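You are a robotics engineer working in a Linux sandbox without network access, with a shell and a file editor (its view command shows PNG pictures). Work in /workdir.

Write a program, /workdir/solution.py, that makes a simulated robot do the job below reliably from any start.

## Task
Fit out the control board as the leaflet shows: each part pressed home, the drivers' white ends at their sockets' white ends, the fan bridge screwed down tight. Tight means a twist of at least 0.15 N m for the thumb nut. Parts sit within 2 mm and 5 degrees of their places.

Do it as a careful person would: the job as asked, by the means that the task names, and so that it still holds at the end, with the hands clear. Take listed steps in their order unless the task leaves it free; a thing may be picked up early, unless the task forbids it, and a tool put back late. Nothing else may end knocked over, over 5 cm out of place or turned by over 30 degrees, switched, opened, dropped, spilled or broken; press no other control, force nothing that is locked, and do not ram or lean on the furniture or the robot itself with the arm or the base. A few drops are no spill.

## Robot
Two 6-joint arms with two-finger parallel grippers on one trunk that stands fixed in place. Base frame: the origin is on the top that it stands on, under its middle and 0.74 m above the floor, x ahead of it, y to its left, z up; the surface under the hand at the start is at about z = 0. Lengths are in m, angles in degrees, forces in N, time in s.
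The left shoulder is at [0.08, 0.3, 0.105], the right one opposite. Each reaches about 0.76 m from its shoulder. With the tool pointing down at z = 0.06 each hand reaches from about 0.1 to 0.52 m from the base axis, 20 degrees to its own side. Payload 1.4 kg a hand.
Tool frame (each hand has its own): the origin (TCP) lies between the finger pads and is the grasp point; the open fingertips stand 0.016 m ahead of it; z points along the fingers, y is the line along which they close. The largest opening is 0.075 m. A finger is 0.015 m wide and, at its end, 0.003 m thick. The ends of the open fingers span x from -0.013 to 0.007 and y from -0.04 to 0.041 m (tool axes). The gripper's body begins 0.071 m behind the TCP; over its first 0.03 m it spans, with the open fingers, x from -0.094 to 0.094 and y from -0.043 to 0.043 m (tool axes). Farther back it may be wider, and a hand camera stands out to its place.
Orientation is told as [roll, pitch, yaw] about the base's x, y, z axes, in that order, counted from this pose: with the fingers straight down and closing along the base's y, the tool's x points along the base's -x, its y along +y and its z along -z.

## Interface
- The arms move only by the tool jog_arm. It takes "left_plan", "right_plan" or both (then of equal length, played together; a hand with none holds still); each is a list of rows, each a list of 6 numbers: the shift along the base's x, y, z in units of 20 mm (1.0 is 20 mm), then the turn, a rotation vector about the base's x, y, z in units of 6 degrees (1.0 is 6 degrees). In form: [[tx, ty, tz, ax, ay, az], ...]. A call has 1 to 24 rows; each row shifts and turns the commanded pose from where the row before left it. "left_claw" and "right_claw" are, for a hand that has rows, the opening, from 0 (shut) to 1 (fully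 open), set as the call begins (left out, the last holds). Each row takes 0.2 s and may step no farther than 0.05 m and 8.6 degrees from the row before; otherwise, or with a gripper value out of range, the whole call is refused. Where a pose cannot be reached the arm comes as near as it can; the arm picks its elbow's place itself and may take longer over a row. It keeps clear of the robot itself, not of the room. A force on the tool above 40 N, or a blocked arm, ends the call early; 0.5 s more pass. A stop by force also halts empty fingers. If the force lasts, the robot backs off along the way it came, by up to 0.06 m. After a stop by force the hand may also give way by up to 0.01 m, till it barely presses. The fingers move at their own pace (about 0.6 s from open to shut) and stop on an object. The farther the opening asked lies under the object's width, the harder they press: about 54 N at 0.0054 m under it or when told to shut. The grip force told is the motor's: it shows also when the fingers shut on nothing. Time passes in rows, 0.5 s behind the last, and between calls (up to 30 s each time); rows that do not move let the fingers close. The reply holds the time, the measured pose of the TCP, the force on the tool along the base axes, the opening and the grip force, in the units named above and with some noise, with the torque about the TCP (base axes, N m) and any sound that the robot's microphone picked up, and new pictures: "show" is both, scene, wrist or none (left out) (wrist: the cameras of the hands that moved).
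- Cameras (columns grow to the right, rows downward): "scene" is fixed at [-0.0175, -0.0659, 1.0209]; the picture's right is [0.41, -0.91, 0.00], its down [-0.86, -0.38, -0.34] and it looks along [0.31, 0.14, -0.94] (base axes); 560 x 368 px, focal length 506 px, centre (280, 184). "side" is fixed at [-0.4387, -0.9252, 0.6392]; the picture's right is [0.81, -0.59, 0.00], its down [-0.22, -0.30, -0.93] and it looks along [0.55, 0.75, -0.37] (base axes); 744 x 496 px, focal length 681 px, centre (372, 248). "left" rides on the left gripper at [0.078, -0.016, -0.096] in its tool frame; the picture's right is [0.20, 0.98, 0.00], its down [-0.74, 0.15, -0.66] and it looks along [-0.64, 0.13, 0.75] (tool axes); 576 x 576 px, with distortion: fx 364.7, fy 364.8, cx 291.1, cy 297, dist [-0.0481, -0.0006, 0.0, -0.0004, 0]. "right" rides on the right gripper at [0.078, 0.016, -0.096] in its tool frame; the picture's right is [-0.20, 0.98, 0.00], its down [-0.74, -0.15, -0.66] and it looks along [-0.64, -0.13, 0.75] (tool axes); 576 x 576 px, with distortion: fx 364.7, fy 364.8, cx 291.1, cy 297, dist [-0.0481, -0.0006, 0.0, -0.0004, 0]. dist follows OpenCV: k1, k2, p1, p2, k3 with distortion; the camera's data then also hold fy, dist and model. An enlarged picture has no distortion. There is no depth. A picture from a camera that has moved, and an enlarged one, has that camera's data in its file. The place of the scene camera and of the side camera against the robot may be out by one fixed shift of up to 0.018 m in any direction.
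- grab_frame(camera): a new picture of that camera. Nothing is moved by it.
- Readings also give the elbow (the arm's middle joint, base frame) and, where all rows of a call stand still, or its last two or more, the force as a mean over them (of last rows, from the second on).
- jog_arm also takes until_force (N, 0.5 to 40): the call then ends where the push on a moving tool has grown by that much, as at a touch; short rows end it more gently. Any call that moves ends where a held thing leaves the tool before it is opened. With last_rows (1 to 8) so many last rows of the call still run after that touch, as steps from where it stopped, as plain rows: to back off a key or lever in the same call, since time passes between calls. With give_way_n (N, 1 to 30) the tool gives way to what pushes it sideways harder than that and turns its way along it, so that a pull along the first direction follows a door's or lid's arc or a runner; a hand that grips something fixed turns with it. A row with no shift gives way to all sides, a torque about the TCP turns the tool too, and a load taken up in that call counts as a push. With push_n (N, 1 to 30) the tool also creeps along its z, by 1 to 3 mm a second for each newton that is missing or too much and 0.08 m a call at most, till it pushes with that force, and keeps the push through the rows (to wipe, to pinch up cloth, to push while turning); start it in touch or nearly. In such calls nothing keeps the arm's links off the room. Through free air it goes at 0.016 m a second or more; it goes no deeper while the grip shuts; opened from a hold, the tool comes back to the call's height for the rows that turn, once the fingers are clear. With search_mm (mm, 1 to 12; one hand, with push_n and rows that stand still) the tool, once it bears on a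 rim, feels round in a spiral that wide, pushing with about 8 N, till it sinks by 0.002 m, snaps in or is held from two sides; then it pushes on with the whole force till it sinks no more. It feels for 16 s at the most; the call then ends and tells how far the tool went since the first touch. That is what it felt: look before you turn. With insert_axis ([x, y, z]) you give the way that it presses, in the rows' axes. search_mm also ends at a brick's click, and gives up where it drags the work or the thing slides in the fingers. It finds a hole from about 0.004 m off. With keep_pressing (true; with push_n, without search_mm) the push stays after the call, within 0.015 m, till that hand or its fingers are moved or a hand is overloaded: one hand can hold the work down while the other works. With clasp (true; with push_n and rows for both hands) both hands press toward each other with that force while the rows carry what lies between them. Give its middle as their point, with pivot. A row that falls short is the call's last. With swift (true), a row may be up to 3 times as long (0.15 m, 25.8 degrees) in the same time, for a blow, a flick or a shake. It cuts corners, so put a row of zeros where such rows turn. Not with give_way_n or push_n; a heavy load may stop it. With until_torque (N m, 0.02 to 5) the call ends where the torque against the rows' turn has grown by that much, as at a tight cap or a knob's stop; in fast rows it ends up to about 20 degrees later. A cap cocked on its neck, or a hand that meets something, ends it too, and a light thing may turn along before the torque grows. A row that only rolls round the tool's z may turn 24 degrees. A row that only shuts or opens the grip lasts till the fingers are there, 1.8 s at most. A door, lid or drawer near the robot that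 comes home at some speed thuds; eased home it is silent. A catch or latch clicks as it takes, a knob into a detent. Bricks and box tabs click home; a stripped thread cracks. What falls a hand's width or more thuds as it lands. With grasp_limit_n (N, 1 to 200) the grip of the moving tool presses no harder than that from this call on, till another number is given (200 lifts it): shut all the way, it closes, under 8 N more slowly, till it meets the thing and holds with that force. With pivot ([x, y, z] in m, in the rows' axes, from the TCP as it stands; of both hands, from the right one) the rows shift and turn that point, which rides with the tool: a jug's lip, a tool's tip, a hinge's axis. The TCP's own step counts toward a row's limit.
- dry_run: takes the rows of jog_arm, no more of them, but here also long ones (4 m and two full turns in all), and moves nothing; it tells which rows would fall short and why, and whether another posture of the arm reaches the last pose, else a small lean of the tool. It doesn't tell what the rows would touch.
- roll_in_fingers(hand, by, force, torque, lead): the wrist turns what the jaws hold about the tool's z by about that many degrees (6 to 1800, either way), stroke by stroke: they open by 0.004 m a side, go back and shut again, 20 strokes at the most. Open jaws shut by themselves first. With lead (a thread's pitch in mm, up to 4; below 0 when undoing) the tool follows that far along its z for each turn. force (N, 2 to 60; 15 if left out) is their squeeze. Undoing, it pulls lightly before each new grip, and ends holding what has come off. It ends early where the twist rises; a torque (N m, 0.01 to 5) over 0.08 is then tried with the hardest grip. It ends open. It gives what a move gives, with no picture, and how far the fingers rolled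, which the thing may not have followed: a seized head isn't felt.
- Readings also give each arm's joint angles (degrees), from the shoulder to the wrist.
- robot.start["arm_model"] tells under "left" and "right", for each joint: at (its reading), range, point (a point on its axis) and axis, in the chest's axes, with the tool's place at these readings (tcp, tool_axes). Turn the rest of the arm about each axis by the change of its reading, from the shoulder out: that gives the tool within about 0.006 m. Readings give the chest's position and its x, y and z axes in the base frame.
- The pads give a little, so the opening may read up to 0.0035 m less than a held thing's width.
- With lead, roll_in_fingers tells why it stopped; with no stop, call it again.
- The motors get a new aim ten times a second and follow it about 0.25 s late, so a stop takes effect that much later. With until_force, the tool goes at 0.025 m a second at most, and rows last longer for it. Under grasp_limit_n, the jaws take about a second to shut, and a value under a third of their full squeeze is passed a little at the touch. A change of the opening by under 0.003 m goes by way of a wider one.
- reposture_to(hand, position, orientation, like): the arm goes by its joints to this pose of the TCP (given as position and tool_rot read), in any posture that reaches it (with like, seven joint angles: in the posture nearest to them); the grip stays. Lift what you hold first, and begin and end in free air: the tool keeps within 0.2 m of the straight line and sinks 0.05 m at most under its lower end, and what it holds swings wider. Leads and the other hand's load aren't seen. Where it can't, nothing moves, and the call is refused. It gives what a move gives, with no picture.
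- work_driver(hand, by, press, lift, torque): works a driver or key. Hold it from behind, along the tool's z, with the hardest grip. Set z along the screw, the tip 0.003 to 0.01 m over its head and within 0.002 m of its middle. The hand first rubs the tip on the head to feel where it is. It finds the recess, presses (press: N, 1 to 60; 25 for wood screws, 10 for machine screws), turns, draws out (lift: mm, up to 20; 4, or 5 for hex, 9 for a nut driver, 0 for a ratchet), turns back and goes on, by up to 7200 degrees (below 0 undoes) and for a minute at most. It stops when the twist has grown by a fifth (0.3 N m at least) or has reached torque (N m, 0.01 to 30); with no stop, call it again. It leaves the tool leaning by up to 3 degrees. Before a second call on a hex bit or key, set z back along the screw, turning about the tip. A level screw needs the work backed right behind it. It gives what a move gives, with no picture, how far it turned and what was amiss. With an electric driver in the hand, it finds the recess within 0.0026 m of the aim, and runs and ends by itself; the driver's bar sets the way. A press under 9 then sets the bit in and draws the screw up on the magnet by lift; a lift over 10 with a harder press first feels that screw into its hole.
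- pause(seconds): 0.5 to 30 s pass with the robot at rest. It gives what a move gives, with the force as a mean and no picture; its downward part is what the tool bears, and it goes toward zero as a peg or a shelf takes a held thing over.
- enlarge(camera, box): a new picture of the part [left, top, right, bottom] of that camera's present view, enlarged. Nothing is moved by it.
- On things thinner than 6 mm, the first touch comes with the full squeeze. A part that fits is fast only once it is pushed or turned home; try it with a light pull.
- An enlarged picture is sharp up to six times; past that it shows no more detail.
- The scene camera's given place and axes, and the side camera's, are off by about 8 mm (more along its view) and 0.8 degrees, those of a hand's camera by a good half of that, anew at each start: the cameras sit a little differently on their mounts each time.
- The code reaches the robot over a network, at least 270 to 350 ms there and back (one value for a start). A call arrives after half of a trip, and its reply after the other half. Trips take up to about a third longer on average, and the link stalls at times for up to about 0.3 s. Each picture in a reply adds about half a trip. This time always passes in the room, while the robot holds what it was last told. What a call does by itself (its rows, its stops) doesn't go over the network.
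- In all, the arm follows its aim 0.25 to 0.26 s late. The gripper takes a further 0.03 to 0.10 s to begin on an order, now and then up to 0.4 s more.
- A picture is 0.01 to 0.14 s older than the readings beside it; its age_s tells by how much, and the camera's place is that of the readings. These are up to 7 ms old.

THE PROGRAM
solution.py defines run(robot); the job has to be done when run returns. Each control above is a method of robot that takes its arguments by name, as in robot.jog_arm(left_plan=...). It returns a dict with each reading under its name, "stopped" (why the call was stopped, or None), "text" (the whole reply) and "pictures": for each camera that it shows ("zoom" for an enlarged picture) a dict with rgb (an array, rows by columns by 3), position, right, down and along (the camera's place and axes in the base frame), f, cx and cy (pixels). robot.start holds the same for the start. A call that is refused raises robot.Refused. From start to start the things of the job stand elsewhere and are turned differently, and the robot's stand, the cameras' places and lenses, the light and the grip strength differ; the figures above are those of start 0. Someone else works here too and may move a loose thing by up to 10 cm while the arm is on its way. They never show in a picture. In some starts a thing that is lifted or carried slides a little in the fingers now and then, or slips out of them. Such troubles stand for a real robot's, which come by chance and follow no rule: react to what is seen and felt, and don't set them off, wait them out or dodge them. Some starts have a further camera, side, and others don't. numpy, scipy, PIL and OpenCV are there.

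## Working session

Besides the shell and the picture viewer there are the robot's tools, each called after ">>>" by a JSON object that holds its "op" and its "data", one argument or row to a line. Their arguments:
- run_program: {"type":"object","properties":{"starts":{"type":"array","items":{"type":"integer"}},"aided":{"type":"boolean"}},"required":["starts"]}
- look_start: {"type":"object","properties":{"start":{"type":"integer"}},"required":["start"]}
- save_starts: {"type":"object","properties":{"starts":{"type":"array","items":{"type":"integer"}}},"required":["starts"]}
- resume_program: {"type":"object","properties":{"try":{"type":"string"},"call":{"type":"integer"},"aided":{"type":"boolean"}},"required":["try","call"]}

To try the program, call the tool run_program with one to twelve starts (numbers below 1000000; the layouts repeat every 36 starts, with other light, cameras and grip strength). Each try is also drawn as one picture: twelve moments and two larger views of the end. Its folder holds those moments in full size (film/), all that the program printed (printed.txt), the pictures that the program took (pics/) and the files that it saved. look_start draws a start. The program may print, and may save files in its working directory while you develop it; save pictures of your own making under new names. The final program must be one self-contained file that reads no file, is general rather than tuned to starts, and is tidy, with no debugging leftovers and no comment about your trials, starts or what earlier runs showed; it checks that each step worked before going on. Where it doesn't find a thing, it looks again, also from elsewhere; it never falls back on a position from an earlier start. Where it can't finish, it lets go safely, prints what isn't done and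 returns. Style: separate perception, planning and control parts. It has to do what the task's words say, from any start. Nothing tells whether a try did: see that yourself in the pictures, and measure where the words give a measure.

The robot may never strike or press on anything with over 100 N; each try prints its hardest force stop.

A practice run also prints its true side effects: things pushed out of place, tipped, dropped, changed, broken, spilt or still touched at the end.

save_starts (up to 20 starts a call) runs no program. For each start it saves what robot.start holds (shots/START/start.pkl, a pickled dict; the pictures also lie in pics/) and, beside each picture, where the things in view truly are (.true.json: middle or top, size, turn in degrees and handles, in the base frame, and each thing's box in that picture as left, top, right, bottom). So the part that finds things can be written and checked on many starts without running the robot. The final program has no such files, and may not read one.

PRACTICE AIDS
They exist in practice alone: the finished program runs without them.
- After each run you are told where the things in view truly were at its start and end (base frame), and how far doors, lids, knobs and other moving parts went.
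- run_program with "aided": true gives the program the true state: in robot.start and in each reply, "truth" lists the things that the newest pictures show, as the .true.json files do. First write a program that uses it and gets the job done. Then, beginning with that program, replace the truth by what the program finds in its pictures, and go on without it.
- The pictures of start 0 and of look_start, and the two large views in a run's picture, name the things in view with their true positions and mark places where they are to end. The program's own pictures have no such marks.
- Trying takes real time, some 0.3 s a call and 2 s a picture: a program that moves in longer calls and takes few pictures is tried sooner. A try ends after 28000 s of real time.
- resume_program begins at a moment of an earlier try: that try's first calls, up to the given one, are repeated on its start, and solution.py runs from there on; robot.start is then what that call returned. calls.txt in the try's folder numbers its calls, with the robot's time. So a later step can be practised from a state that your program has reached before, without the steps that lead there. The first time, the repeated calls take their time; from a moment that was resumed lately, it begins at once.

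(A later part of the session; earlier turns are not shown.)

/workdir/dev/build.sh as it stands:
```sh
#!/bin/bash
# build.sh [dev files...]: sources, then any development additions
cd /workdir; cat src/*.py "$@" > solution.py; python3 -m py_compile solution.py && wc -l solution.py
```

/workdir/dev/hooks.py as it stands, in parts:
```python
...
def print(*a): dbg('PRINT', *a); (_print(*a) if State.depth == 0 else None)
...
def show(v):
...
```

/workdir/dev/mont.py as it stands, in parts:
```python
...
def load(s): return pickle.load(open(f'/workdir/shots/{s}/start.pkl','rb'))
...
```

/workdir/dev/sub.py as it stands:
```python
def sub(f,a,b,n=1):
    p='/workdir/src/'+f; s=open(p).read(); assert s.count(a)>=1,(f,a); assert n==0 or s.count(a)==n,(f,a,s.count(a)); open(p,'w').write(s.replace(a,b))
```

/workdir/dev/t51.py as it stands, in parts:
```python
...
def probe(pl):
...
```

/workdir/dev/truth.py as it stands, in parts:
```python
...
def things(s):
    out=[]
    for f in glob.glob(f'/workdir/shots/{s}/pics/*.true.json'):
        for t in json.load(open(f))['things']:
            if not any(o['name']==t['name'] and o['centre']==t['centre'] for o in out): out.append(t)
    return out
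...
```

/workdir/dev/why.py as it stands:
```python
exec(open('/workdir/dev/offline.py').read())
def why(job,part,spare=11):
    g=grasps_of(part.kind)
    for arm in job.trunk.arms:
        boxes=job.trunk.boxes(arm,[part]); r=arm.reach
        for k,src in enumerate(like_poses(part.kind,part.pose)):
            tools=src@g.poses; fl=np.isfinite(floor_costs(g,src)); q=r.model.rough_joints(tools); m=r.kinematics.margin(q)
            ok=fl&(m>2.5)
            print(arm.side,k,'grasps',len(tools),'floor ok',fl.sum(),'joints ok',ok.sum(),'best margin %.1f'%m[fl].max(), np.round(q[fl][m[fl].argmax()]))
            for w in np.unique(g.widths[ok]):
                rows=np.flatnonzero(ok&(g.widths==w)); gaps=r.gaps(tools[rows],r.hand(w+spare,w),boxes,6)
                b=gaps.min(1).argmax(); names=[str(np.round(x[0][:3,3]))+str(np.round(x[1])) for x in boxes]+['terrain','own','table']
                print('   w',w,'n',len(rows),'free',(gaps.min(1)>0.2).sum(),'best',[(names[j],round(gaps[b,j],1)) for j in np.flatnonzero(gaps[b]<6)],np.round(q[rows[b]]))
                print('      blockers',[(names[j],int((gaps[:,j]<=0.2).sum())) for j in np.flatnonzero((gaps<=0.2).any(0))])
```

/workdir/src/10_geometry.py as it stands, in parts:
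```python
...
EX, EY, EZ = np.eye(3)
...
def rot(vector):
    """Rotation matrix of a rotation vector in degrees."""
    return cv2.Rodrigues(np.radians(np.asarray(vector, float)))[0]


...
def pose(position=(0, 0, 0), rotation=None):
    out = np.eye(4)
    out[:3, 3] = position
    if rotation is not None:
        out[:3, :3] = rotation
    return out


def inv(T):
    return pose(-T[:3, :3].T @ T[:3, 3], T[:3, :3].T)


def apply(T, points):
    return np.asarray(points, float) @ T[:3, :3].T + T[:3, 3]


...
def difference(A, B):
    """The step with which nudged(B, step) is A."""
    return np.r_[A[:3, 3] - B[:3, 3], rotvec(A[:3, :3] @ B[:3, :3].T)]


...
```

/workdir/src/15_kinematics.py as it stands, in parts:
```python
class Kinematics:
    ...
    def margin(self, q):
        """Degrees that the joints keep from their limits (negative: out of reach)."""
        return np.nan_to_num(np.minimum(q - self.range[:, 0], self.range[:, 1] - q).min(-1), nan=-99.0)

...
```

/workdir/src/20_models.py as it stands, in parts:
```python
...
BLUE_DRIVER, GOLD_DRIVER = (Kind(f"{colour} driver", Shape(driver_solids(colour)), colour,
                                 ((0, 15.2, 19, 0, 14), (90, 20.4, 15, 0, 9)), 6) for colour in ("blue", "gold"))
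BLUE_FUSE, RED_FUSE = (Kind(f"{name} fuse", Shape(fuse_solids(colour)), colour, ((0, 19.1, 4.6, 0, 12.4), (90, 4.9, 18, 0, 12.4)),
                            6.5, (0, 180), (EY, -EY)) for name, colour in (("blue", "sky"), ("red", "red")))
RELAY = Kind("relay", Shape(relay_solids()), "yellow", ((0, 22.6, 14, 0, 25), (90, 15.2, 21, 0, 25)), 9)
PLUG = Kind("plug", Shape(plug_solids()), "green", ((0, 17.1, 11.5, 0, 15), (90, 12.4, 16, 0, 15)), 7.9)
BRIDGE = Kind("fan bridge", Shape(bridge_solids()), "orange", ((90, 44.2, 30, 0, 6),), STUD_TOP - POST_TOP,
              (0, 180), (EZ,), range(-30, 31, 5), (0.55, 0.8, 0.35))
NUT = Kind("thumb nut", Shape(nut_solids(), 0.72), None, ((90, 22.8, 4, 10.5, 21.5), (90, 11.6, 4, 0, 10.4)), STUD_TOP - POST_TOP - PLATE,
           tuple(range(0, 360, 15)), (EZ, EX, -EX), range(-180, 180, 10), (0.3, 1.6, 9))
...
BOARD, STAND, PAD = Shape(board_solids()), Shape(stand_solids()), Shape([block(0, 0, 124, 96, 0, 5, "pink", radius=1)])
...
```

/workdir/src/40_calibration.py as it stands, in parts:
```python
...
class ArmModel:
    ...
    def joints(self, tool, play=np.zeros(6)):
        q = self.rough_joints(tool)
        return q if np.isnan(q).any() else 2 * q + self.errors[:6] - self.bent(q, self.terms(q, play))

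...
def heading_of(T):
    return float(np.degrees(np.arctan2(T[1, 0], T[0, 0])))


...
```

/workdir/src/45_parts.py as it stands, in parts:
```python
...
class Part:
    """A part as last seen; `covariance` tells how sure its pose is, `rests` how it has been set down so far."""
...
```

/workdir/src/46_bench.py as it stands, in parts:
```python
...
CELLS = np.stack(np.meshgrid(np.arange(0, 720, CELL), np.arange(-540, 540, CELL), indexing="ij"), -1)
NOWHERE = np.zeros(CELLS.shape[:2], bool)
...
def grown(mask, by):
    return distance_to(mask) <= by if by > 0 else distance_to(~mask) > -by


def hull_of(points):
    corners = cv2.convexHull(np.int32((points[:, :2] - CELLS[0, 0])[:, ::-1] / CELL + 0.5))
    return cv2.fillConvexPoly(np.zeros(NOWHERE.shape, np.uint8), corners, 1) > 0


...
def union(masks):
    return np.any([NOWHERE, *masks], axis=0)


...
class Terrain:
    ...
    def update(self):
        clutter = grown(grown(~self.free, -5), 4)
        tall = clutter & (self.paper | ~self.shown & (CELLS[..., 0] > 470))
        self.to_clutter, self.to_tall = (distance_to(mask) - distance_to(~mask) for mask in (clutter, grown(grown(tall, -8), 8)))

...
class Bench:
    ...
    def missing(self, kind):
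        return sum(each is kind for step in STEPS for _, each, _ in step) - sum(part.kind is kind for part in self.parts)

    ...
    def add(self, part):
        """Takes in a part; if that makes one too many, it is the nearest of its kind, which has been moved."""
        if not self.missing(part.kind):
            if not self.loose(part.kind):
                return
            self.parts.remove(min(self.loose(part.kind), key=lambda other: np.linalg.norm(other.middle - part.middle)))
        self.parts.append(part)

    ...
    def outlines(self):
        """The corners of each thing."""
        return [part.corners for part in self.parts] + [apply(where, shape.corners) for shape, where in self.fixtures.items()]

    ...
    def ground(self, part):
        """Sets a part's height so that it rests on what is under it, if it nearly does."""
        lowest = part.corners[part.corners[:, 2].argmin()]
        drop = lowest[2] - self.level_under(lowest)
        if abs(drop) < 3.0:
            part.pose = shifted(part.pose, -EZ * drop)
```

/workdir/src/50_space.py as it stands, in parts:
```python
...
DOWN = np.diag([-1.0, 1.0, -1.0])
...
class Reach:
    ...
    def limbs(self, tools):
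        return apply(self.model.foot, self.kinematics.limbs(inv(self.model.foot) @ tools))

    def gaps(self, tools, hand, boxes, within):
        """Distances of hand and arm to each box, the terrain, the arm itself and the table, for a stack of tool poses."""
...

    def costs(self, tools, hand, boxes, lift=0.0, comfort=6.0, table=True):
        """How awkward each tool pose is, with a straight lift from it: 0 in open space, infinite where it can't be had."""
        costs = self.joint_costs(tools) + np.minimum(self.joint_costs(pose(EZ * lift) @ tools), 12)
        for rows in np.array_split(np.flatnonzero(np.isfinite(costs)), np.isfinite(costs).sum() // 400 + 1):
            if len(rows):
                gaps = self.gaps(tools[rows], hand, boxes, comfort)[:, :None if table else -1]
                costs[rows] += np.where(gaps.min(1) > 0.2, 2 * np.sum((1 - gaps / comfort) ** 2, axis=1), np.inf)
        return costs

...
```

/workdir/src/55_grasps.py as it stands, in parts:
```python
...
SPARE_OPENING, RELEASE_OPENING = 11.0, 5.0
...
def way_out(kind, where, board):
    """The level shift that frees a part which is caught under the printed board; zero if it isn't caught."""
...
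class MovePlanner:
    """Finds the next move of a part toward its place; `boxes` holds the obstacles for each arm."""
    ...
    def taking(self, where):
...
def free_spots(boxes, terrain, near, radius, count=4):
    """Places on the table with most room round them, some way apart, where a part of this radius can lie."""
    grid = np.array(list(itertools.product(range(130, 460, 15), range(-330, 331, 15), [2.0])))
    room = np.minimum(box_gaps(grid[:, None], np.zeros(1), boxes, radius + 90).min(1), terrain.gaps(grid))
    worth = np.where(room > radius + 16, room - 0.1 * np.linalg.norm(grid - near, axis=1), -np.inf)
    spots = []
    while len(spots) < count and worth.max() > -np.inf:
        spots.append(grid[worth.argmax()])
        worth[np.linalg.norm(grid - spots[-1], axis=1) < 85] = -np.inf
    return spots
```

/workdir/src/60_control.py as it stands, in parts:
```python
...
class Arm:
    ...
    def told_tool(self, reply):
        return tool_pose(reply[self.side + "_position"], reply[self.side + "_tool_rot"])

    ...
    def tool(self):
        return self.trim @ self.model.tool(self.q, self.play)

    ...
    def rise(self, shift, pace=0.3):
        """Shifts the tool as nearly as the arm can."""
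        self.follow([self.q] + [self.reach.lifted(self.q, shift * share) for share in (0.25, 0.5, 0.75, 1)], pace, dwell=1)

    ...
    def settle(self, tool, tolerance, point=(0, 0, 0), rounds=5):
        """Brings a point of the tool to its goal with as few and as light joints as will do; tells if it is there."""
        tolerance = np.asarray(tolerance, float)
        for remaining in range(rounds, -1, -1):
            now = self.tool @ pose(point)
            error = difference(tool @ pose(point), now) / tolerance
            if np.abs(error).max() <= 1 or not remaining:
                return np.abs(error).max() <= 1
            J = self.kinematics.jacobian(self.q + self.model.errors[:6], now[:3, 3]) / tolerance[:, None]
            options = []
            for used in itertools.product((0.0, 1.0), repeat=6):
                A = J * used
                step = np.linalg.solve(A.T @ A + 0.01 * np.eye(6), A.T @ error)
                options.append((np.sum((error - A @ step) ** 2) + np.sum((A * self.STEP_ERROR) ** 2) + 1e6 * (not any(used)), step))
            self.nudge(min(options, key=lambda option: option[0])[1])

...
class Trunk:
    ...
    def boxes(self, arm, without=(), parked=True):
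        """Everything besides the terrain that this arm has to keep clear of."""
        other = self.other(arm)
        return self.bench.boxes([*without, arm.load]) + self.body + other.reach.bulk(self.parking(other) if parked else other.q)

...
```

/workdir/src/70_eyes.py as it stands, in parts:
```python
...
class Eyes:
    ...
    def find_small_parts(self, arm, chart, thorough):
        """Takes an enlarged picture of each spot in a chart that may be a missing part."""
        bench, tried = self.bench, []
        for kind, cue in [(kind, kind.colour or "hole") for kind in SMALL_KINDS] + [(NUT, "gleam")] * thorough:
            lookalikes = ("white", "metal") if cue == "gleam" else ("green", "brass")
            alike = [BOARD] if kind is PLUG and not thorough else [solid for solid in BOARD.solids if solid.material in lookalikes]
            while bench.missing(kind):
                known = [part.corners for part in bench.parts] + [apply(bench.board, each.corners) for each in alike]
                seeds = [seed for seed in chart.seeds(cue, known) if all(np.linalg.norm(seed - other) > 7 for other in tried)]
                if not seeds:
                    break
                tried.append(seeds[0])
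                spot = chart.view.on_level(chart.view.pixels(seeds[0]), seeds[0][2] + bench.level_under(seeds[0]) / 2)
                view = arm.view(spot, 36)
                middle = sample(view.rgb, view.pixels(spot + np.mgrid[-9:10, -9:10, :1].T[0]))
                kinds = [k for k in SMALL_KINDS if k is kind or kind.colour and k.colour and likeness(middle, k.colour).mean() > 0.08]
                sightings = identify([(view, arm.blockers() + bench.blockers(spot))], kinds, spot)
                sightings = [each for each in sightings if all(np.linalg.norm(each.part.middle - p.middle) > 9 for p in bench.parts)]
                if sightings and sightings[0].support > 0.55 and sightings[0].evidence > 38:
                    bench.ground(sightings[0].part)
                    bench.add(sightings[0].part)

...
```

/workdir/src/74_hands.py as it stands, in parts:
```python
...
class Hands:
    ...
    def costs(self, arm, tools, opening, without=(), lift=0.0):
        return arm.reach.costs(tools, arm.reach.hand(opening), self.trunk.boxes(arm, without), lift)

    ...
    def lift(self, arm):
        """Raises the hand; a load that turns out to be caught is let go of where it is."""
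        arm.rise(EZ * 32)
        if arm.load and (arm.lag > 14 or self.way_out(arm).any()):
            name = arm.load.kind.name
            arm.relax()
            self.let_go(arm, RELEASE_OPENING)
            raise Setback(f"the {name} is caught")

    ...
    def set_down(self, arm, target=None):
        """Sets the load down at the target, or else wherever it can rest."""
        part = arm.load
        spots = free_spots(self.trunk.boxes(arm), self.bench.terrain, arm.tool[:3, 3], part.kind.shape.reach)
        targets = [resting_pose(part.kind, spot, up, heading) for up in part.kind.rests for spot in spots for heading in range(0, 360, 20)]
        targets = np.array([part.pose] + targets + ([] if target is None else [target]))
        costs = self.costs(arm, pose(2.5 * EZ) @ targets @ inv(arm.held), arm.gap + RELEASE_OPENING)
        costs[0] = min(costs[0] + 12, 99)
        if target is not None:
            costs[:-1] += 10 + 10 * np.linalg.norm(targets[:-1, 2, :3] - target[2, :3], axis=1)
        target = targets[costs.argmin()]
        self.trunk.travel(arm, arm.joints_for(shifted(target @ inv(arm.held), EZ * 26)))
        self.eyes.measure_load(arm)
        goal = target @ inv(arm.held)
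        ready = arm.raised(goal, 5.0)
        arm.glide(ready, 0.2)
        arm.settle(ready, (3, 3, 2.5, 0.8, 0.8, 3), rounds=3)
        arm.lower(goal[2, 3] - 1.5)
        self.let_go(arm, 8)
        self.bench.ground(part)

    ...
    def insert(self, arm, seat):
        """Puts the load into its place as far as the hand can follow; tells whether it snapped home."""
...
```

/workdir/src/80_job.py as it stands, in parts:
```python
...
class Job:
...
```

```bash
cd /workdir; cp -r src tmp/src_0235; python3 - <<'E'
exec(open('/workdir/dev/sub.py').read())
# 1 phantom
sub('70_eyes.py','''                if sightings and sightings[0].support > 0.55 and sightings[0].evidence > 38:
                    bench.ground(sightings[0].part)
                    bench.add(sightings[0].part)''','''                best = sightings[0] if sightings else None
                if best and best.support > 0.55 and best.evidence > (38 if bench.missing(best.part.kind) else 150):
                    bench.ground(best.part)
                    bench.add(best.part)''')
# 2 settle
sub('60_control.py','''                options.append((np.sum((error - A @ step) ** 2) + np.sum((A * self.STEP_ERROR) ** 2) + 1e6 * (not any(used)), step))''',
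'''                left = np.abs(error - A @ step)
                options.append((np.sum(left ** 2) + np.sum((A * self.STEP_ERROR) ** 2) + 100 * max(left.max() - 0.7, 0), step))''')
# 3 slack
sub('50_space.py','''    def costs(self, tools, hand, boxes, lift=0.0, comfort=6.0, table=True):''','''    def costs(self, tools, hand, boxes, lift=0.0, comfort=6.0, table=True, least=0.2):''')
sub('50_space.py','''np.where(gaps.min(1) > 0.2, 2''','''np.where(gaps.min(1) > least, 2''')
sub('74_hands.py','''self.trunk.boxes(arm, without), lift)''','''self.trunk.boxes(arm, without), lift, least=-0.7)''')
# 4 set_down
sub('74_hands.py','''        costs = self.costs(arm, pose(2.5 * EZ) @ targets @ inv(arm.held), arm.gap + RELEASE_OPENING)
''','''        costs = np.min([self.costs(arm, pose(EZ * drop) @ targets @ inv(arm.held), arm.gap + RELEASE_OPENING) + drop for drop in (2.5, 6)], axis=0)
''')
sub('74_hands.py','''costs[0] = min(costs[0] + 12, 99)''','''costs[0] = min(costs[0] + 25, 99)''')
# 5 lift
sub('74_hands.py','''        arm.rise(EZ * 32)
        if arm.load and (arm.lag > 14 or self.way_out(arm).any()):''','''        level = arm.tool[2, 3]
        arm.rise(EZ * 32)
        if arm.load and (arm.lag > 14 and arm.tool[2, 3] < level + 16 or self.way_out(arm).any()):''')
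sub('55_grasps.py','range(130, 460, 15)','range(175, 460, 15)')
E
cat > dev/layouts.py <<'E'
exec(open('/workdir/dev/why.py').read())
from truth import things
TERR=pickle.load(open('/workdir/tmp/terrains.pkl','rb'))
def truth_parts(layout):
    out=[]; nd=nf=0
    for t in things(layout):
        n=t['name']; c=np.array(t['centre'])*1000; h=(t['foot_top_z'][1]-t['foot_top_z'][0])*1000
        kind={'stepper driver':BLUE_DRIVER,'terminal plug':PLUG,'blade fuse':BLUE_FUSE,'plug-in relay':RELAY,'thumb nut':NUT,'fan bridge':BRIDGE}.get(n)
        if kind is None: continue
        size=np.array(t['size'])*1000; tilt=t['tilt']
        if tilt<60 or tilt>120: R=rot(EZ*t['yaw'])@rot(EX*tilt)
        elif abs(h-size[1])<abs(h-size[0]) or kind is NUT: R=rot(EZ*t['yaw'])@rot(EX*tilt)
        else: R=rot(EZ*t['yaw'])@rot(EY*tilt)
        T=pose(c-R@kind.shape.centre,R); T[2,3]+=max(t['foot_top_z'][0]*1000,0)-apply(T,kind.shape.corners)[:,2].min()
        out.append(Part(kind,T,np.eye(6)))
    return out
def layout_job(layout,errors=None):
    st=pickle.load(open(f'/workdir/shots/{layout}/start.pkl','rb')); job=Job(NS(start=st)); b=job.bench
    b.fixtures[BOARD]=pose((347,-15,15.6),rot(-90*EZ))
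    free=(CELLS[...,0]<560)|(np.abs(CELLS[...,1])>140); free&=CELLS[...,0]<660
    for t in things(layout):
        c=np.array(t['centre'])*1000; T=pose((*c[:2],0),rot(EZ*t['yaw']))
        if t['name']=='parts stand': b.fixtures[STAND]=T
        elif t['name']=='antistatic pad': b.fixtures[PAD]=T
        elif t['name'] not in ('stepper driver','terminal plug','blade fuse','plug-in relay','thumb nut','fan bridge') and t['foot_top_z'][1]<0.06 and t['size'][0]<0.25:
            s=np.array(t['size'])*500; free&=~hull_of(apply(T,[(a*s[0],d*s[1],0) for a in(-1,1) for d in(-1,1)]))
    b.parts=truth_parts(layout)
    b.terrain.free=free|grown(union(hull_of(c) for c in b.outlines()),8); b.terrain.shown=~NOWHERE; b.terrain.paper=~free&(CELLS[...,0]>=560)&(np.abs(CELLS[...,1])<=140); b.terrain.update()
    return job
E
python3 - <<'E'
import sys; sys.path.insert(0,'/workdir/dev')
from truth import things
import collections
c=collections.defaultdict(list)
for s in range(36):
    for t in things(s): c[t['name']].append((s,t['centre'],t['size']))
for k,v in c.items(): print(k,len(v),v[0][1:], v[-1][1:])
E
```

```text
fan bridge 36 ([0.453, 0.127, 0.008], [0.172, 0.044, 0.015]) ([0.312, 0.303, 0.008], [0.172, 0.044, 0.015])
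stepper driver 144 ([0.291, 0.238, 0.017], [0.015, 0.02, 0.023]) ([0.332, 0.14, 0.017], [0.015, 0.02, 0.023])
terminal plug 72 ([0.501, -0.259, 0.012], [0.017, 0.012, 0.023]) ([0.444, -0.067, 0.012], [0.017, 0.012, 0.023])
blade fuse 72 ([0.474, -0.299, 0.002], [0.019, 0.005, 0.019]) ([0.415, -0.308, 0.002], [0.019, 0.005, 0.019])
plug-in relay 36 ([0.376, -0.153, 0.017], [0.023, 0.015, 0.034]) ([0.13, -0.063, 0.012], [0.023, 0.015, 0.034])
thumb nut 72 ([0.123, -0.168, 0.011], [0.023, 0.023, 0.022]) ([0.246, 0.007, 0.011], [0.023, 0.023, 0.022])
parts stand 33 ([0.29, -0.23, 0.008], [0.14, 0.096, 0.016]) ([0.29, -0.23, 0.008], [0.14, 0.096, 0.016])
antistatic pad 24 ([0.286, 0.222, 0.003], [0.124, 0.096, 0.005]) ([0.301, 0.197, 0.003], [0.124, 0.096, 0.005])
magnifying glass 36 ([0.57, 0.33, 0.009], [0.19, 0.083, 0.018]) ([0.57, 0.33, 0.009], [0.19, 0.083, 0.018])
turntable platter 36 ([0.408, 0.465, 0.018], [0.134, 0.134, 0.036]) ([0.408, 0.465, 0.018], [0.134, 0.134, 0.036])
scrap tray 2 ([0.275, -0.42, 0.014], [0.11, 0.13, 0.028]) ([0.275, -0.42, 0.014], [0.11, 0.13, 0.028])
planet gear 13 ([0.258, 0.401, 0.007], [0.042, 0.042, 0.014]) ([0.258, 0.401, 0.007], [0.042, 0.042, 0.014])
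```

```bash
cd /workdir; cat > dev/t80.py <<'E'
exec(open('/workdir/dev/layouts.py').read())
for layout in map(int,sys.argv[1:]):
    job=layout_job(layout); t0=time.time(); out=[]
    for part in job.bench.parts:
        boxes=[job.trunk.boxes(arm,[part]) for arm in job.trunk.arms]
        res=[]
        for spare in (11,5):
            pl=MovePlanner([a.reach for a in job.trunk.arms],part.kind,boxes,job.bench.board,[],spare)
            c,_=pl.taking(part.pose); c=c+pl.grasps.costs; res.append((np.isfinite(c).sum(),c.min()))
            if res[0][0]>8 and res[0][1]<8: break
        if res[0][0]<=8 or res[0][1]>=8: out.append('%s yaw %.0f n/cost %s'%(show(part),heading_of(part.pose),' '.join('%d/%.1f'%r for r in res)))
    for o in out: print(layout,o)
E
(python3 dev/t80.py $(seq 0 17) > tmp/o1.txt 2>&1 & python3 dev/t80.py $(seq 18 35) > tmp/o2.txt 2>&1; wait); cat tmp/o1.txt tmp/o2.txt
```

```text
5 fan bridge@[555. 233.   7.] up[0. 0. 1.] yaw -173 n/cost 8/4.2 8/4.1
5 plug@[ 130. -317.   11.] up[0. 0. 1.] yaw 84 n/cost 0/inf 0/inf
6 blue fuse@[ 392. -165.    2.] up[0.  1.  0.1] yaw -18 n/cost 6/5.0 11/5.0
7 blue fuse@[471. -48.   2.] up[0.  1.  0.1] yaw -85 n/cost 4/5.0 4/5.0
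7 blue fuse@[434.  77.   2.] up[0.  1.  0.1] yaw 44 n/cost 8/5.1 8/5.1
8 blue fuse@[ 133. -227.    2.] up[0.  1.  0.1] yaw 119 n/cost 1/6.4 1/6.4
11 blue fuse@[ 254. -184.    6.] up[0.  1.  0.1] yaw -68 n/cost 2/6.1 2/6.1
11 blue fuse@[ 241. -140.    2.] up[0.  1.  0.1] yaw -82 n/cost 0/inf 0/inf
15 blue fuse@[ 477. -175.    2.] up[0.  1.  0.1] yaw -72 n/cost 7/5.0 7/5.0
18 blue fuse@[ 522. -257.    2.] up[0.  1.  0.1] yaw 106 n/cost 5/5.1 5/5.1
20 blue fuse@[453.   5.   2.] up[0.  1.  0.1] yaw 87 n/cost 6/5.3 6/5.3
27 blue fuse@[472.  44.   2.] up[0.  1.  0.1] yaw -102 n/cost 3/5.0 3/5.0
28 blue fuse@[457. -82.   2.] up[0.  1.  0.1] yaw -83 n/cost 7/5.0 7/5.0
29 blue fuse@[ 146. -285.    2.] up[0.  1.  0.1] yaw 66 n/cost 1/6.4 1/6.4
31 blue fuse@[ 547. -326.    2.] up[0.  1.  0.1] yaw -106 n/cost 3/5.0 3/5.0
32 blue fuse@[484. -46.   2.] up[0.  1.  0.1] yaw 79 n/cost 3/5.3 3/5.3
32 blue fuse@[ 327. -205.    6.] up[0.  1.  0.1] yaw 32 n/cost 0/inf 0/inf
33 blue fuse@[ 438. -184.    2.] up[0.  1.  0.1] yaw -27 n/cost 7/5.0 7/5.0
```

```bash
cd /workdir; python3 - <<'E'
import pickle,re,collections,numpy as np
P=pickle.load(open('runs/022_start5/probe.pkl','rb'))
c=collections.defaultdict(list)
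for t,q,g,x in P: c[re.sub(r'[-\d.]+','#',x)].append(x)
for k,v in sorted(c.items(),key=lambda kv:-len(kv[1]))[:10]: print(len(v),v[0][:600].replace('\n',' | '),'\n')
E
```

```text
247 right hand would fall short: row 1 (row 1: the arm would meet the robot's body; short by 0.06 m and 23.0 degrees; no clear posture reaches the last pose from here) 

142 right hand would fall short: row 1 (row 1: the arm would meet the robot's body; short by 0.035 m and 14.0 degrees; no clear posture reaches the last pose from here; it does with the tool turned by [-7.0, 27.0, 11.0] degrees about the base axes) 

30 every row is in reach 

1 right hand would fall short: row 1 (row 1: the arm would meet the robot's body; short by 0.063 m and 8.0 degrees; another posture of the arm reaches the last pose) 
```

```bash
cd /workdir; cat > dev/t81.py <<'E'
exec(open('/workdir/dev/layouts.py').read())
job=layout_job(5); arm=job.trunk.arms[1]; r=arm.reach
P=pickle.load(open('runs/022_start5/probe.pkl','rb'))
ok=np.array(['no clear' not in p[3] for p in P]); tools=np.array([p[0] for p in P]); Q=np.array([p[1] for p in P])
hand=r.hand(75); pts=np.einsum("kij,nj->kni", tools[:, :3, :3], hand[:, :3]) + tools[:, None, :3, 3]-np.array([60,-300,0]); rad=hand[:,3]
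# in the frame turned with J1
lim=r.kinematics.limbs(tools)-np.array([60,-300,0]); print(r.kinematics.base,r.kinematics.shoulder)
rho=np.hypot(pts[...,0],pts[...,1])-rad
prof=np.array([[np.min(np.where((pts[k,:,2]>a)&(pts[k,:,2]<=a+20),rho[k],999)) for a in range(0,220,20)] for k in range(len(P))])
print('least radius by height in feasible poses',prof[ok].min(0).round())
up=lim[:,1]-lim[:,0]; fs=pts-lim[:,:1]; sh=np.clip(np.einsum('kni,ki->kn',fs,up)/r.kinematics.upper**2,0,1); d=np.linalg.norm(fs-sh[...,None]*up[:,None],axis=2)-rad
prof2=np.array([[np.min(np.where((sh[k]>=a)&(sh[k]<=a+.2),d[k],999)) for a in np.arange(0,1,.2)] for k in range(len(P))])
print('least distance to upper arm by share',prof2[ok].min(0).round())
expl=(prof<prof[ok].min(0)-0.01).any(1)|(prof2<prof2[ok].min(0)-.01).any(1)
print('infeasible explained',expl[~ok].mean(),(~expl&~ok).sum())
for k in np.flatnonzero(ok): print('ok ',Q[k].round(),'r %.0f'%np.hypot(*(tools[k,:2,3]-(60,-300))),prof[k].round()[:9],prof2[k].round(),P[k][2].round())
for k in np.flatnonzero(~ok&~expl)[:25]: print('bad',Q[k].round(),'r %.0f'%np.hypot(*(tools[k,:2,3]-(60,-300))),prof[k].round()[:9],prof2[k].round(),P[k][2].round())
E
python3 dev/t81.py | sed 's/  */ /g; s/\. / /g; s/999/-/g'
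```

```text
[ 60.1 -300.2 104.9] 20.000-975001257
least radius by height in feasible poses [ 33 39 49 56 62 54 49 48 50 - -.]
least distance to upper arm by share [ 41 32 - - -.]
infeasible explained 0.9845758354755784 6
ok [ -8 -10 146 63 82 21.] r 81 [46 50 54 58 66 77 66 63 67.] [ 51 63 - - -.] [ -1 18 -39 15 3.]
ok [ 16 -4 141 61 100 -29.] r 115 [ 76 78 79 80 87 100 66 59 63.] [ 51 53 - - -.] [ 1 53 -39 16 3.]
ok [ 17 -19 146 59 94 -33.] r 113 [ 78 77 74 73 74 83 55 54 -.] [ 50 - - - -.] [ -9 54 -36 12 6.]
ok [-41 0 143 66 80 18.] r 78 [ 40 42 50 59 73 86 134 69 70.] [ 55 57 - - -.] [ -1 19 -34 21 8.]
ok [ -8 13 134 70 88 3.] r 85 [ 73 78 94 105 119 170 148 68 67.] [ 46 32 - - -.] [ 13 30 -36 -6 6.]
ok [ 32 8 138 68 82 12.] r 84 [ 55 59 73 83 98 110 - 70 70.] [ 52 51 - - -.] [ 3 1 -35 13 7.]
ok [ 29 -23 148 58 92 -35.] r 109 [ 74 72 69 66 67 54 53 53 -.] [ 48 - - - -.] [-12 47 -37 11 5.]
ok [-12 -12 144 64 85 15.] r 81 [57 60 66 72 80 87 49 49 50.] [ 43 47 - - -.] [ -6 25 -33 7 9.]
ok [ 10 11 135 68 86 6.] r 89 [ 71 78 91 107 116 167 145 67 66.] [ 43 38 - - -.] [ 3 29 -38 0 4.]
ok [ -0 2 144 66 82 13.] r 65 [ 33 39 52 61 75 87 - 53 54.] [ 43 44 - - -.] [-14 4 -37 7 5.]
ok [ 18 -8 140 62 88 10.] r 109 [ 94 97 101 106 112 118 54 48 53.] [ 41 44 - - -.] [ -3 47 -34 3 8.]
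ok [-30 9 136 67 85 7.] r 91 [ 72 78 91 105 114 166 142 66 65.] [ 44 41 - - -.] [ 10 26 -38 3 4.]
ok [ 31 10 131 68 87 5.] r 111 [ 98 104 115 123 136 145 183 75 73.] [ 52 44 - - -.] [ 10 31 -36 6 6.]
ok [ -5 -20 147 60 94 -35.] r 108 [ 72 70 67 65 67 77 58 57 -.] [ 49 - - - -.] [ 3 42 -36 15 6.]
ok [-14 -36 152 55 95 29.] r 112 [90 86 78 76 64 60 52 75 94.] [ 45 - - - -.] [-14 53 -39 14 3.]
ok [-29 11 133 67 86 6.] r 101 [ 84 93 103 117 125 176 90 74 72.] [ 49 44 - - -.] [ 19 34 -39 6 3.]
ok [-27 8 142 66 79 15.] r 73 [ 35 40 52 68 92 140 121 68 70.] [ 54 54 - - -.] [ -5 11 -42 18 0.]
ok [-50 -6 146 61 74 35.] r 107 [ 63 62 58 57 62 79 109 96 107.] [ 46 100 - - -.] [ 4 39 -40 20 2.]
ok [ -2 -7 144 63 102 -29.] r 100 [58 59 60 60 67 82 59 57 55.] [ 50 50 - - -.] [ 2 23 -36 13 6.]
ok [ -0 1 142 66 80 17.] r 82 [ 46 49 59 66 79 92 139 70 71.] [ 59 60 - - -.] [ -2 16 -35 23 7.]
ok [ 2 6 140 68 79 16.] r 80 [ 43 46 56 67 83 97 - 73 73.] [ 58 59 - - -.] [ -6 13 -34 22 8.]
ok [ 13 18 128 72 97 -9.] r 110 [ 85 90 103 118 135 191 171 88 85.] [105 41 - - -.] [ 31 51 -37 6 5.]
ok [ 7 14 132 70 95 -7.] r 98 [ 78 80 95 109 125 138 - 74 70.] [ 97 32 - - -.] [ 19 42 -33 -4 9.]
ok [ -6 -23 147 57 89 30.] r 111 [ 82 81 78 76 76 78 77 70 -.] [ 59 - - - -.] [ 1 55 -37 25 5.]
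ok [ 52 -12 142 60 88 13.] r 111 [ 94 96 99 102 106 110 51 49 55.] [ 43 - - - -.] [ 5 2 -36 6 6.]
ok [-12 -35 151 56 96 32.] r 115 [91 86 80 75 71 67 58 66 96.] [ 52 - - - -.] [-10 58 -35 20 7.]
ok [ -9 -0 137 64 86 10.] r 109 [ 91 95 103 109 118 126 65 63 60.] [ 47 46 - - -.] [ 5 53 -37 8 5.]
ok [ 5 19 128 72 93 -4.] r 105 [ 90 95 113 131 141 193 173 91 89.] [111 41 - - -.] [ 33 49 -41 3 1.]
ok [ -8 -9 147 64 83 17.] r 69 [37 43 49 56 67 75 53 53 55.] [ 43 50 - - -.] [ -8 8 -39 9 3.]
ok [ -7 7 137 65 101 -19.] r 107 [ 70 74 82 92 100 115 66 62 59.] [ 45 36 - - -.] [ -1 33 -38 7 4.]
ok [ 9 8 140 68 82 11.] r 71 [ 39 44 60 71 87 145 125 61 62.] [ 45 45 - - -.] [-13 7 -36 8 6.]
bad [ 53 17 132 71 94 -5.] r 93 [ 75 83 98 115 139 179 158 75 74.] [ 99 32 - - -.] [ 10 9 -42 -6 0.]
bad [-54 12 137 68 82 11.] r 83 [ 54 61 75 92 115 160 140 73 74.] [ 51 50 - - -.] [ -6 11 -40 12 2.]
bad [ 68 -2 140 64 101 -26.] r 107 [ 67 69 72 76 84 99 147 58 55.] [ 47 45 - - -.] [ 0 23 -34 11 8.]
bad [-57 8 141 65 73 23.] r 98 [ 55 55 59 65 74 144 131 97 98.] [ 58 76 - - -.] [ 7 27 -39 28 3.]
bad [ 64 -13 145 60 97 -31.] r 107 [70 71 70 69 73 85 55 53 56.] [ 50 - - - -.] [ -0 20 -40 12 2.]
bad [ 52 -6 142 61 99 -26.] r 108 [72 74 76 78 85 98 56 49 53.] [ 41 43 - - -.] [ 0 36 -39 7 3.]
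```

```bash
cd /workdir; cat > dev/e10.py <<'E'
import pickle
def run(robot):
    job = Job(robot); rng = np.random.default_rng(2); out = []
    r0 = robot.jog_arm(left_plan=[[0]*6]*4, right_plan=[[0]*6]*4, left_claw=0.4, right_claw=0.4)
    while len(out) < 700:
        arm = job.trunk.arms[len(out) % 2]; now = arm.told_tool(r0); hand = arm.reach.hand(30)
        foot = len(out) % 7 < 2
        if foot:
            r, a = rng.uniform(55, 125), np.radians(rng.uniform(-80, 60))
            p = (60 + r * np.cos(a), arm.reach.side * (300 + r * np.sin(a)), rng.uniform(14, 50))
        else: p = (rng.uniform(70, 230), rng.uniform(-200, 200), rng.uniform(14, 30) if rng.random() < 0.5 else rng.uniform(30, 160))
        tool = pose(p, rot(EZ * rng.uniform(-180, 180)) @ rot(EY * rng.uniform(-50, 50)) @ DOWN)
        q = arm.kinematics.joints(tool)
        if arm.kinematics.margin(q) < 2.5: continue
        gaps = arm.reach.gaps(tool[None], hand, job.trunk.body, 99)[0]
        if gaps[-1] < 0 or gaps[-2] < -8: continue
        if not foot and not (-5 < gaps[:3].min() < 70 and gaps[-2] > 8): continue
        if foot and not -22 < gaps[3:7].min() < 15: continue
        rows = [(difference(tool, now) / arm.ROW).tolist()]
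        try: text = robot.dry_run(**{arm.side + '_plan': rows})['text']
        except robot.Refused as e: text = 'REFUSED ' + str(e)
        out.append((tool, q, gaps, text, arm.side, foot))
    pickle.dump(out, open('probe.pkl', 'wb'))
E
dev/build.sh dev/e10.py
```

```text
2629 solution.py
```

>>> {"op": "run_program", "data": {
  "starts": [5]
}}

```text
start 5: the program ran to its end; ended at 265 s after 701 calls; force stops 0; side effects: none; picture: runs/023_start5/film.png
truly, at the start (base frame, m): fan bridge middle [0.555, 0.233, 0.008], turned -173.0 degrees; stepper driver middle [0.348, 0.198, 0.012], turned 162.0 degrees; stepper driver middle [0.218, 0.098, 0.012], turned 9.0 degrees; stepper driver middle [0.301, 0.276, 0.008], turned -134.0 degrees; stepper driver middle [0.331, 0.131, 0.012], turned 13.0 degrees; terminal plug middle [0.13, -0.317, 0.012], turned 84.0 degrees; terminal plug middle [0.392, -0.335, 0.012], turned 12.0 degrees; blade fuse middle [0.414, -0.161, 0.002], turned -78.0 degrees; blade fuse middle [0.246, 0.075, 0.002], turned 51.0 degrees; plug-in relay middle [0.442, -0.049, 0.017], turned 116.0 degrees; thumb nut middle [0.186, 0.06, 0.011], turned 34.0 degrees; thumb nut middle [0.207, -0.096, 0.011], turned -27.0 degrees; parts stand middle [0.29, -0.23, 0.008], turned -90.0 degrees; magnifying glass middle [0.57, 0.33, 0.009], turned 176.0 degrees; turntable platter middle [0.408, 0.465, 0.018], turned 20.0 degrees; planet gear middle [0.258, 0.401, 0.007], turned -24.0 degrees
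truly, at the end (base frame, m): fan bridge middle [0.555, 0.233, 0.008], turned -173.0 degrees; stepper driver middle [0.348, 0.198, 0.012], turned 162.0 degrees; stepper driver middle [0.218, 0.098, 0.012], turned 9.0 degrees; stepper driver middle [0.301, 0.276, 0.008], turned -134.0 degrees; stepper driver middle [0.331, 0.131, 0.012], turned 13.0 degrees; terminal plug middle [0.13, -0.317, 0.012], turned 84.0 degrees; terminal plug middle [0.392, -0.335, 0.012], turned 12.0 degrees; blade fuse middle [0.414, -0.161, 0.002], turned -78.0 degrees; blade fuse middle [0.246, 0.075, 0.002], turned 51.0 degrees; plug-in relay middle [0.442, -0.049, 0.017], turned 116.0 degrees; thumb nut middle [0.186, 0.06, 0.011], turned 34.0 degrees; thumb nut middle [0.207, -0.096, 0.011], turned -27.0 degrees; parts stand middle [0.29, -0.23, 0.008], turned -90.0 degrees; magnifying glass middle [0.57, 0.33, 0.009], turned 176.0 degrees; turntable platter middle [0.408, 0.465, 0.018], turned 20.0 degrees; planet gear middle [0.258, 0.401, 0.007], turned -24.0 degrees
```

```bash
cd /workdir; cat > dev/t82.py <<'E'
exec(open('/workdir/dev/layouts.py').read())
job=layout_job(5)
P=pickle.load(open('runs/023_start5/probe.pkl','rb'))
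ok=np.array(['no clear' not in p[3] for p in P]); tools=np.array([p[0] for p in P]); Q=np.array([p[1] for p in P]); G=np.array([p[2] for p in P]); foot=np.array([p[5] for p in P]); side=np.array([p[4]=='right' for p in P]).astype(int)
def points(k,op=30):
    r=job.trunk.arms[side[k]].reach; h=r.hand(op); return apply(tools[k],h[:,:3]),h[:,3]
if __name__=='__main__':
  print(ok[foot].mean(),ok[~foot].mean(),sum('REFUSED' in p[3] for p in P))
  g=G[:,:3].min(1)
  for a in range(-5,70,5):
    m=~foot&(g>=a)&(g<a+5); print(a,m.sum(),(~ok[m]).sum())
  for k in np.flatnonzero(~foot&~ok&(g>8))[:40]: print(P[k][4],tools[k,:3,3].round(),Q[k].round(),G[k].round()[[0,1,2,3,5,8]],P[k][3][44:110])
E
python3 dev/t82.py | sed 's/  */ /g; s/\. / /g'
```

```text
0.335 0.934 0
-5 26 2
0 32 1
5 27 3
10 30 2
15 31 3
20 32 4
25 36 2
30 42 3
35 46 4
40 33 1
45 38 2
50 33 1
55 37 3
60 33 2
65 24 0
right [ 167 -143 20.] [ 62 -43 160 27 101 15.] [94 99 34 99 13 23.] he arm would meet the robot's body; short by 0.088 m and 17.0 degr
right [103 195 27.] [ 84 24 109 -2 86 -3.] [ 9 55 54 33 99 99.] he arm would meet the robot's body; short by 0.014 m and 2.0 degre
right [ 85 -152 25.] [ 26 -10 154 54 58 60.] [81 99 64 99 14 44.] he arm would meet the robot's body; short by 0.007 m and 1.0 degre
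left [ 213 -178 37.] [ 88 60 49 75 127 -84.] [ 94 57 38 99 -26 99.] e arm would meet the other arm; short by 0.075 m and 26.0 degrees;
left [150 91 27.] [ 69 -33 156 19 94 5.] [55 99 48 31 99 31.] e arm would meet the robot's body; short by 0.026 m and 6.0 degree
left [ 168 -132 21.] [ 85 57 48 83 101 -57.] [83 74 48 99 -3 99.] e arm would meet the other arm; short by 0.021 m and 6.0 degrees; 
right [128 102 19.] [ 88 47 65 74 97 -47.] [40 81 16 23 99 99.] he arm would meet the robot's body; short by 0.005 m and 1.0 degre
left [ 140 -195 28.] [ 81 55 45 70 80 -44.] [99 92 57 99 -9 99.] e arm would meet the other arm; short by 0.031 m and 7.0 degrees; 
right [ 159 -146 20.] [ 70 -46 161 30 110 27.] [88 99 17 99 24 24.] he arm would meet the robot's body; short by 0.09 m and 16.0 degre
right [ 86 -151 17.] [ 71 -32 152 49 69 -61.] [25 75 10 99 25 40.] he arm would meet the robot's body; short by 0.014 m and 5.0 degre
right [141 193 43.] [80 61 29 83 99 55.] [95 88 14 20 99 99.] he arm would meet the other arm; short by 0.028 m and 1.0 degrees;
left [145 149 29.] [ 84 -31 152 55 100 -112.] [68 95 24 29 99 24.] int 6 at its end (1 is at the shoulder); short by 0.112 m and 59.0
left [ 137 -165 24.] [ 86 57 44 81 92 -64.] [89 68 26 99 -2 99.] e arm would meet the other arm; short by 0.029 m and 8.0 degrees; 
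right [ 195 -128 25.] [ 60 -44 165 14 105 14.] [99 99 56 99 30 40.] he arm would meet the robot's body; short by 0.047 m and 11.0 degr
right [ 83 -160 30.] [ 34 -10 148 59 65 54.] [84 99 54 99 27 38.] he arm would meet the robot's body; short by 0.006 m and 1.0 degre
left [160 190 24.] [ 91 -33 158 56 111 -89.] [70 96 18 17 99 25.] e arm would meet the robot's body; short by 0.044 m and 29.0 degre
right [132 179 27.] [ 82 53 49 70 82 -46.] [95 90 44 -9 99 99.] he arm would meet the other arm; short by 0.029 m and 7.0 degrees;
right [121 181 41.] [ 87 52 48 80 88 -96.] [75 74 24 27 99 99.] oint 6 at its end (1 is at the shoulder); short by 0.307 m and 98.
left [114 92 22.] [ 67 -45 165 15 75 -15.] [31 82 64 6 99 38.] e arm would meet the robot's body; short by 0.132 m and 35.0 degre
right [ 76 119 22.] [88 54 50 81 90 -1.] [21 42 28 8 99 99.] he arm would meet the other arm; short by 0.01 m and 2.0 degrees; 
right [ 130 -197 18.] [ 73 1 136 61 97 -21.] [30 77 72 99 2 11.] he arm would meet the robot's body; short by 0.006 m and 2.0 degre
left [ 114 -172 18.] [82 62 34 81 91 22.] [33 68 28 99 1 99.] e arm would meet the other arm; short by 0.036 m and 4.0 degrees; 
left [ 78 -173 70.] [70 59 48 85 44 72.] [92 99 60 99 44 99.] e arm would meet the robot's body; short by 0.006 m and 0.0 degree
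right [ 163 -199 18.] [ 82 -31 156 56 106 -87.] [71 99 38 99 17 26.] he arm would meet the robot's body; short by 0.035 m and 22.0 degr
right [132 162 21.] [ 82 49 58 65 85 -30.] [81 99 56 6 99 99.] he arm would meet the other arm; short by 0.012 m and 3.0 degrees;
right [122 101 21.] [81 54 52 83 90 -1.] [36 77 74 16 99 99.] he arm would meet the other arm; short by 0.003 m and 1.0 degrees;
left [ 93 150 27.] [ 50 -43 157 49 52 -64.] [70 99 38 10 99 33.] e arm would meet the robot's body; short by 0.016 m and 5.0 degree
right [ 84 -102 17.] [ 88 -50 166 20 99 9.] [18 62 13 99 4 23.] he arm would meet the robot's body; short by 0.174 m and 40.0 degr
left [ 144 -187 21.] [ 89 63 35 84 103 -78.] [ 78 44 21 99 -11 99.] e arm would meet the other arm; short by 0.063 m and 19.0 degrees;
```

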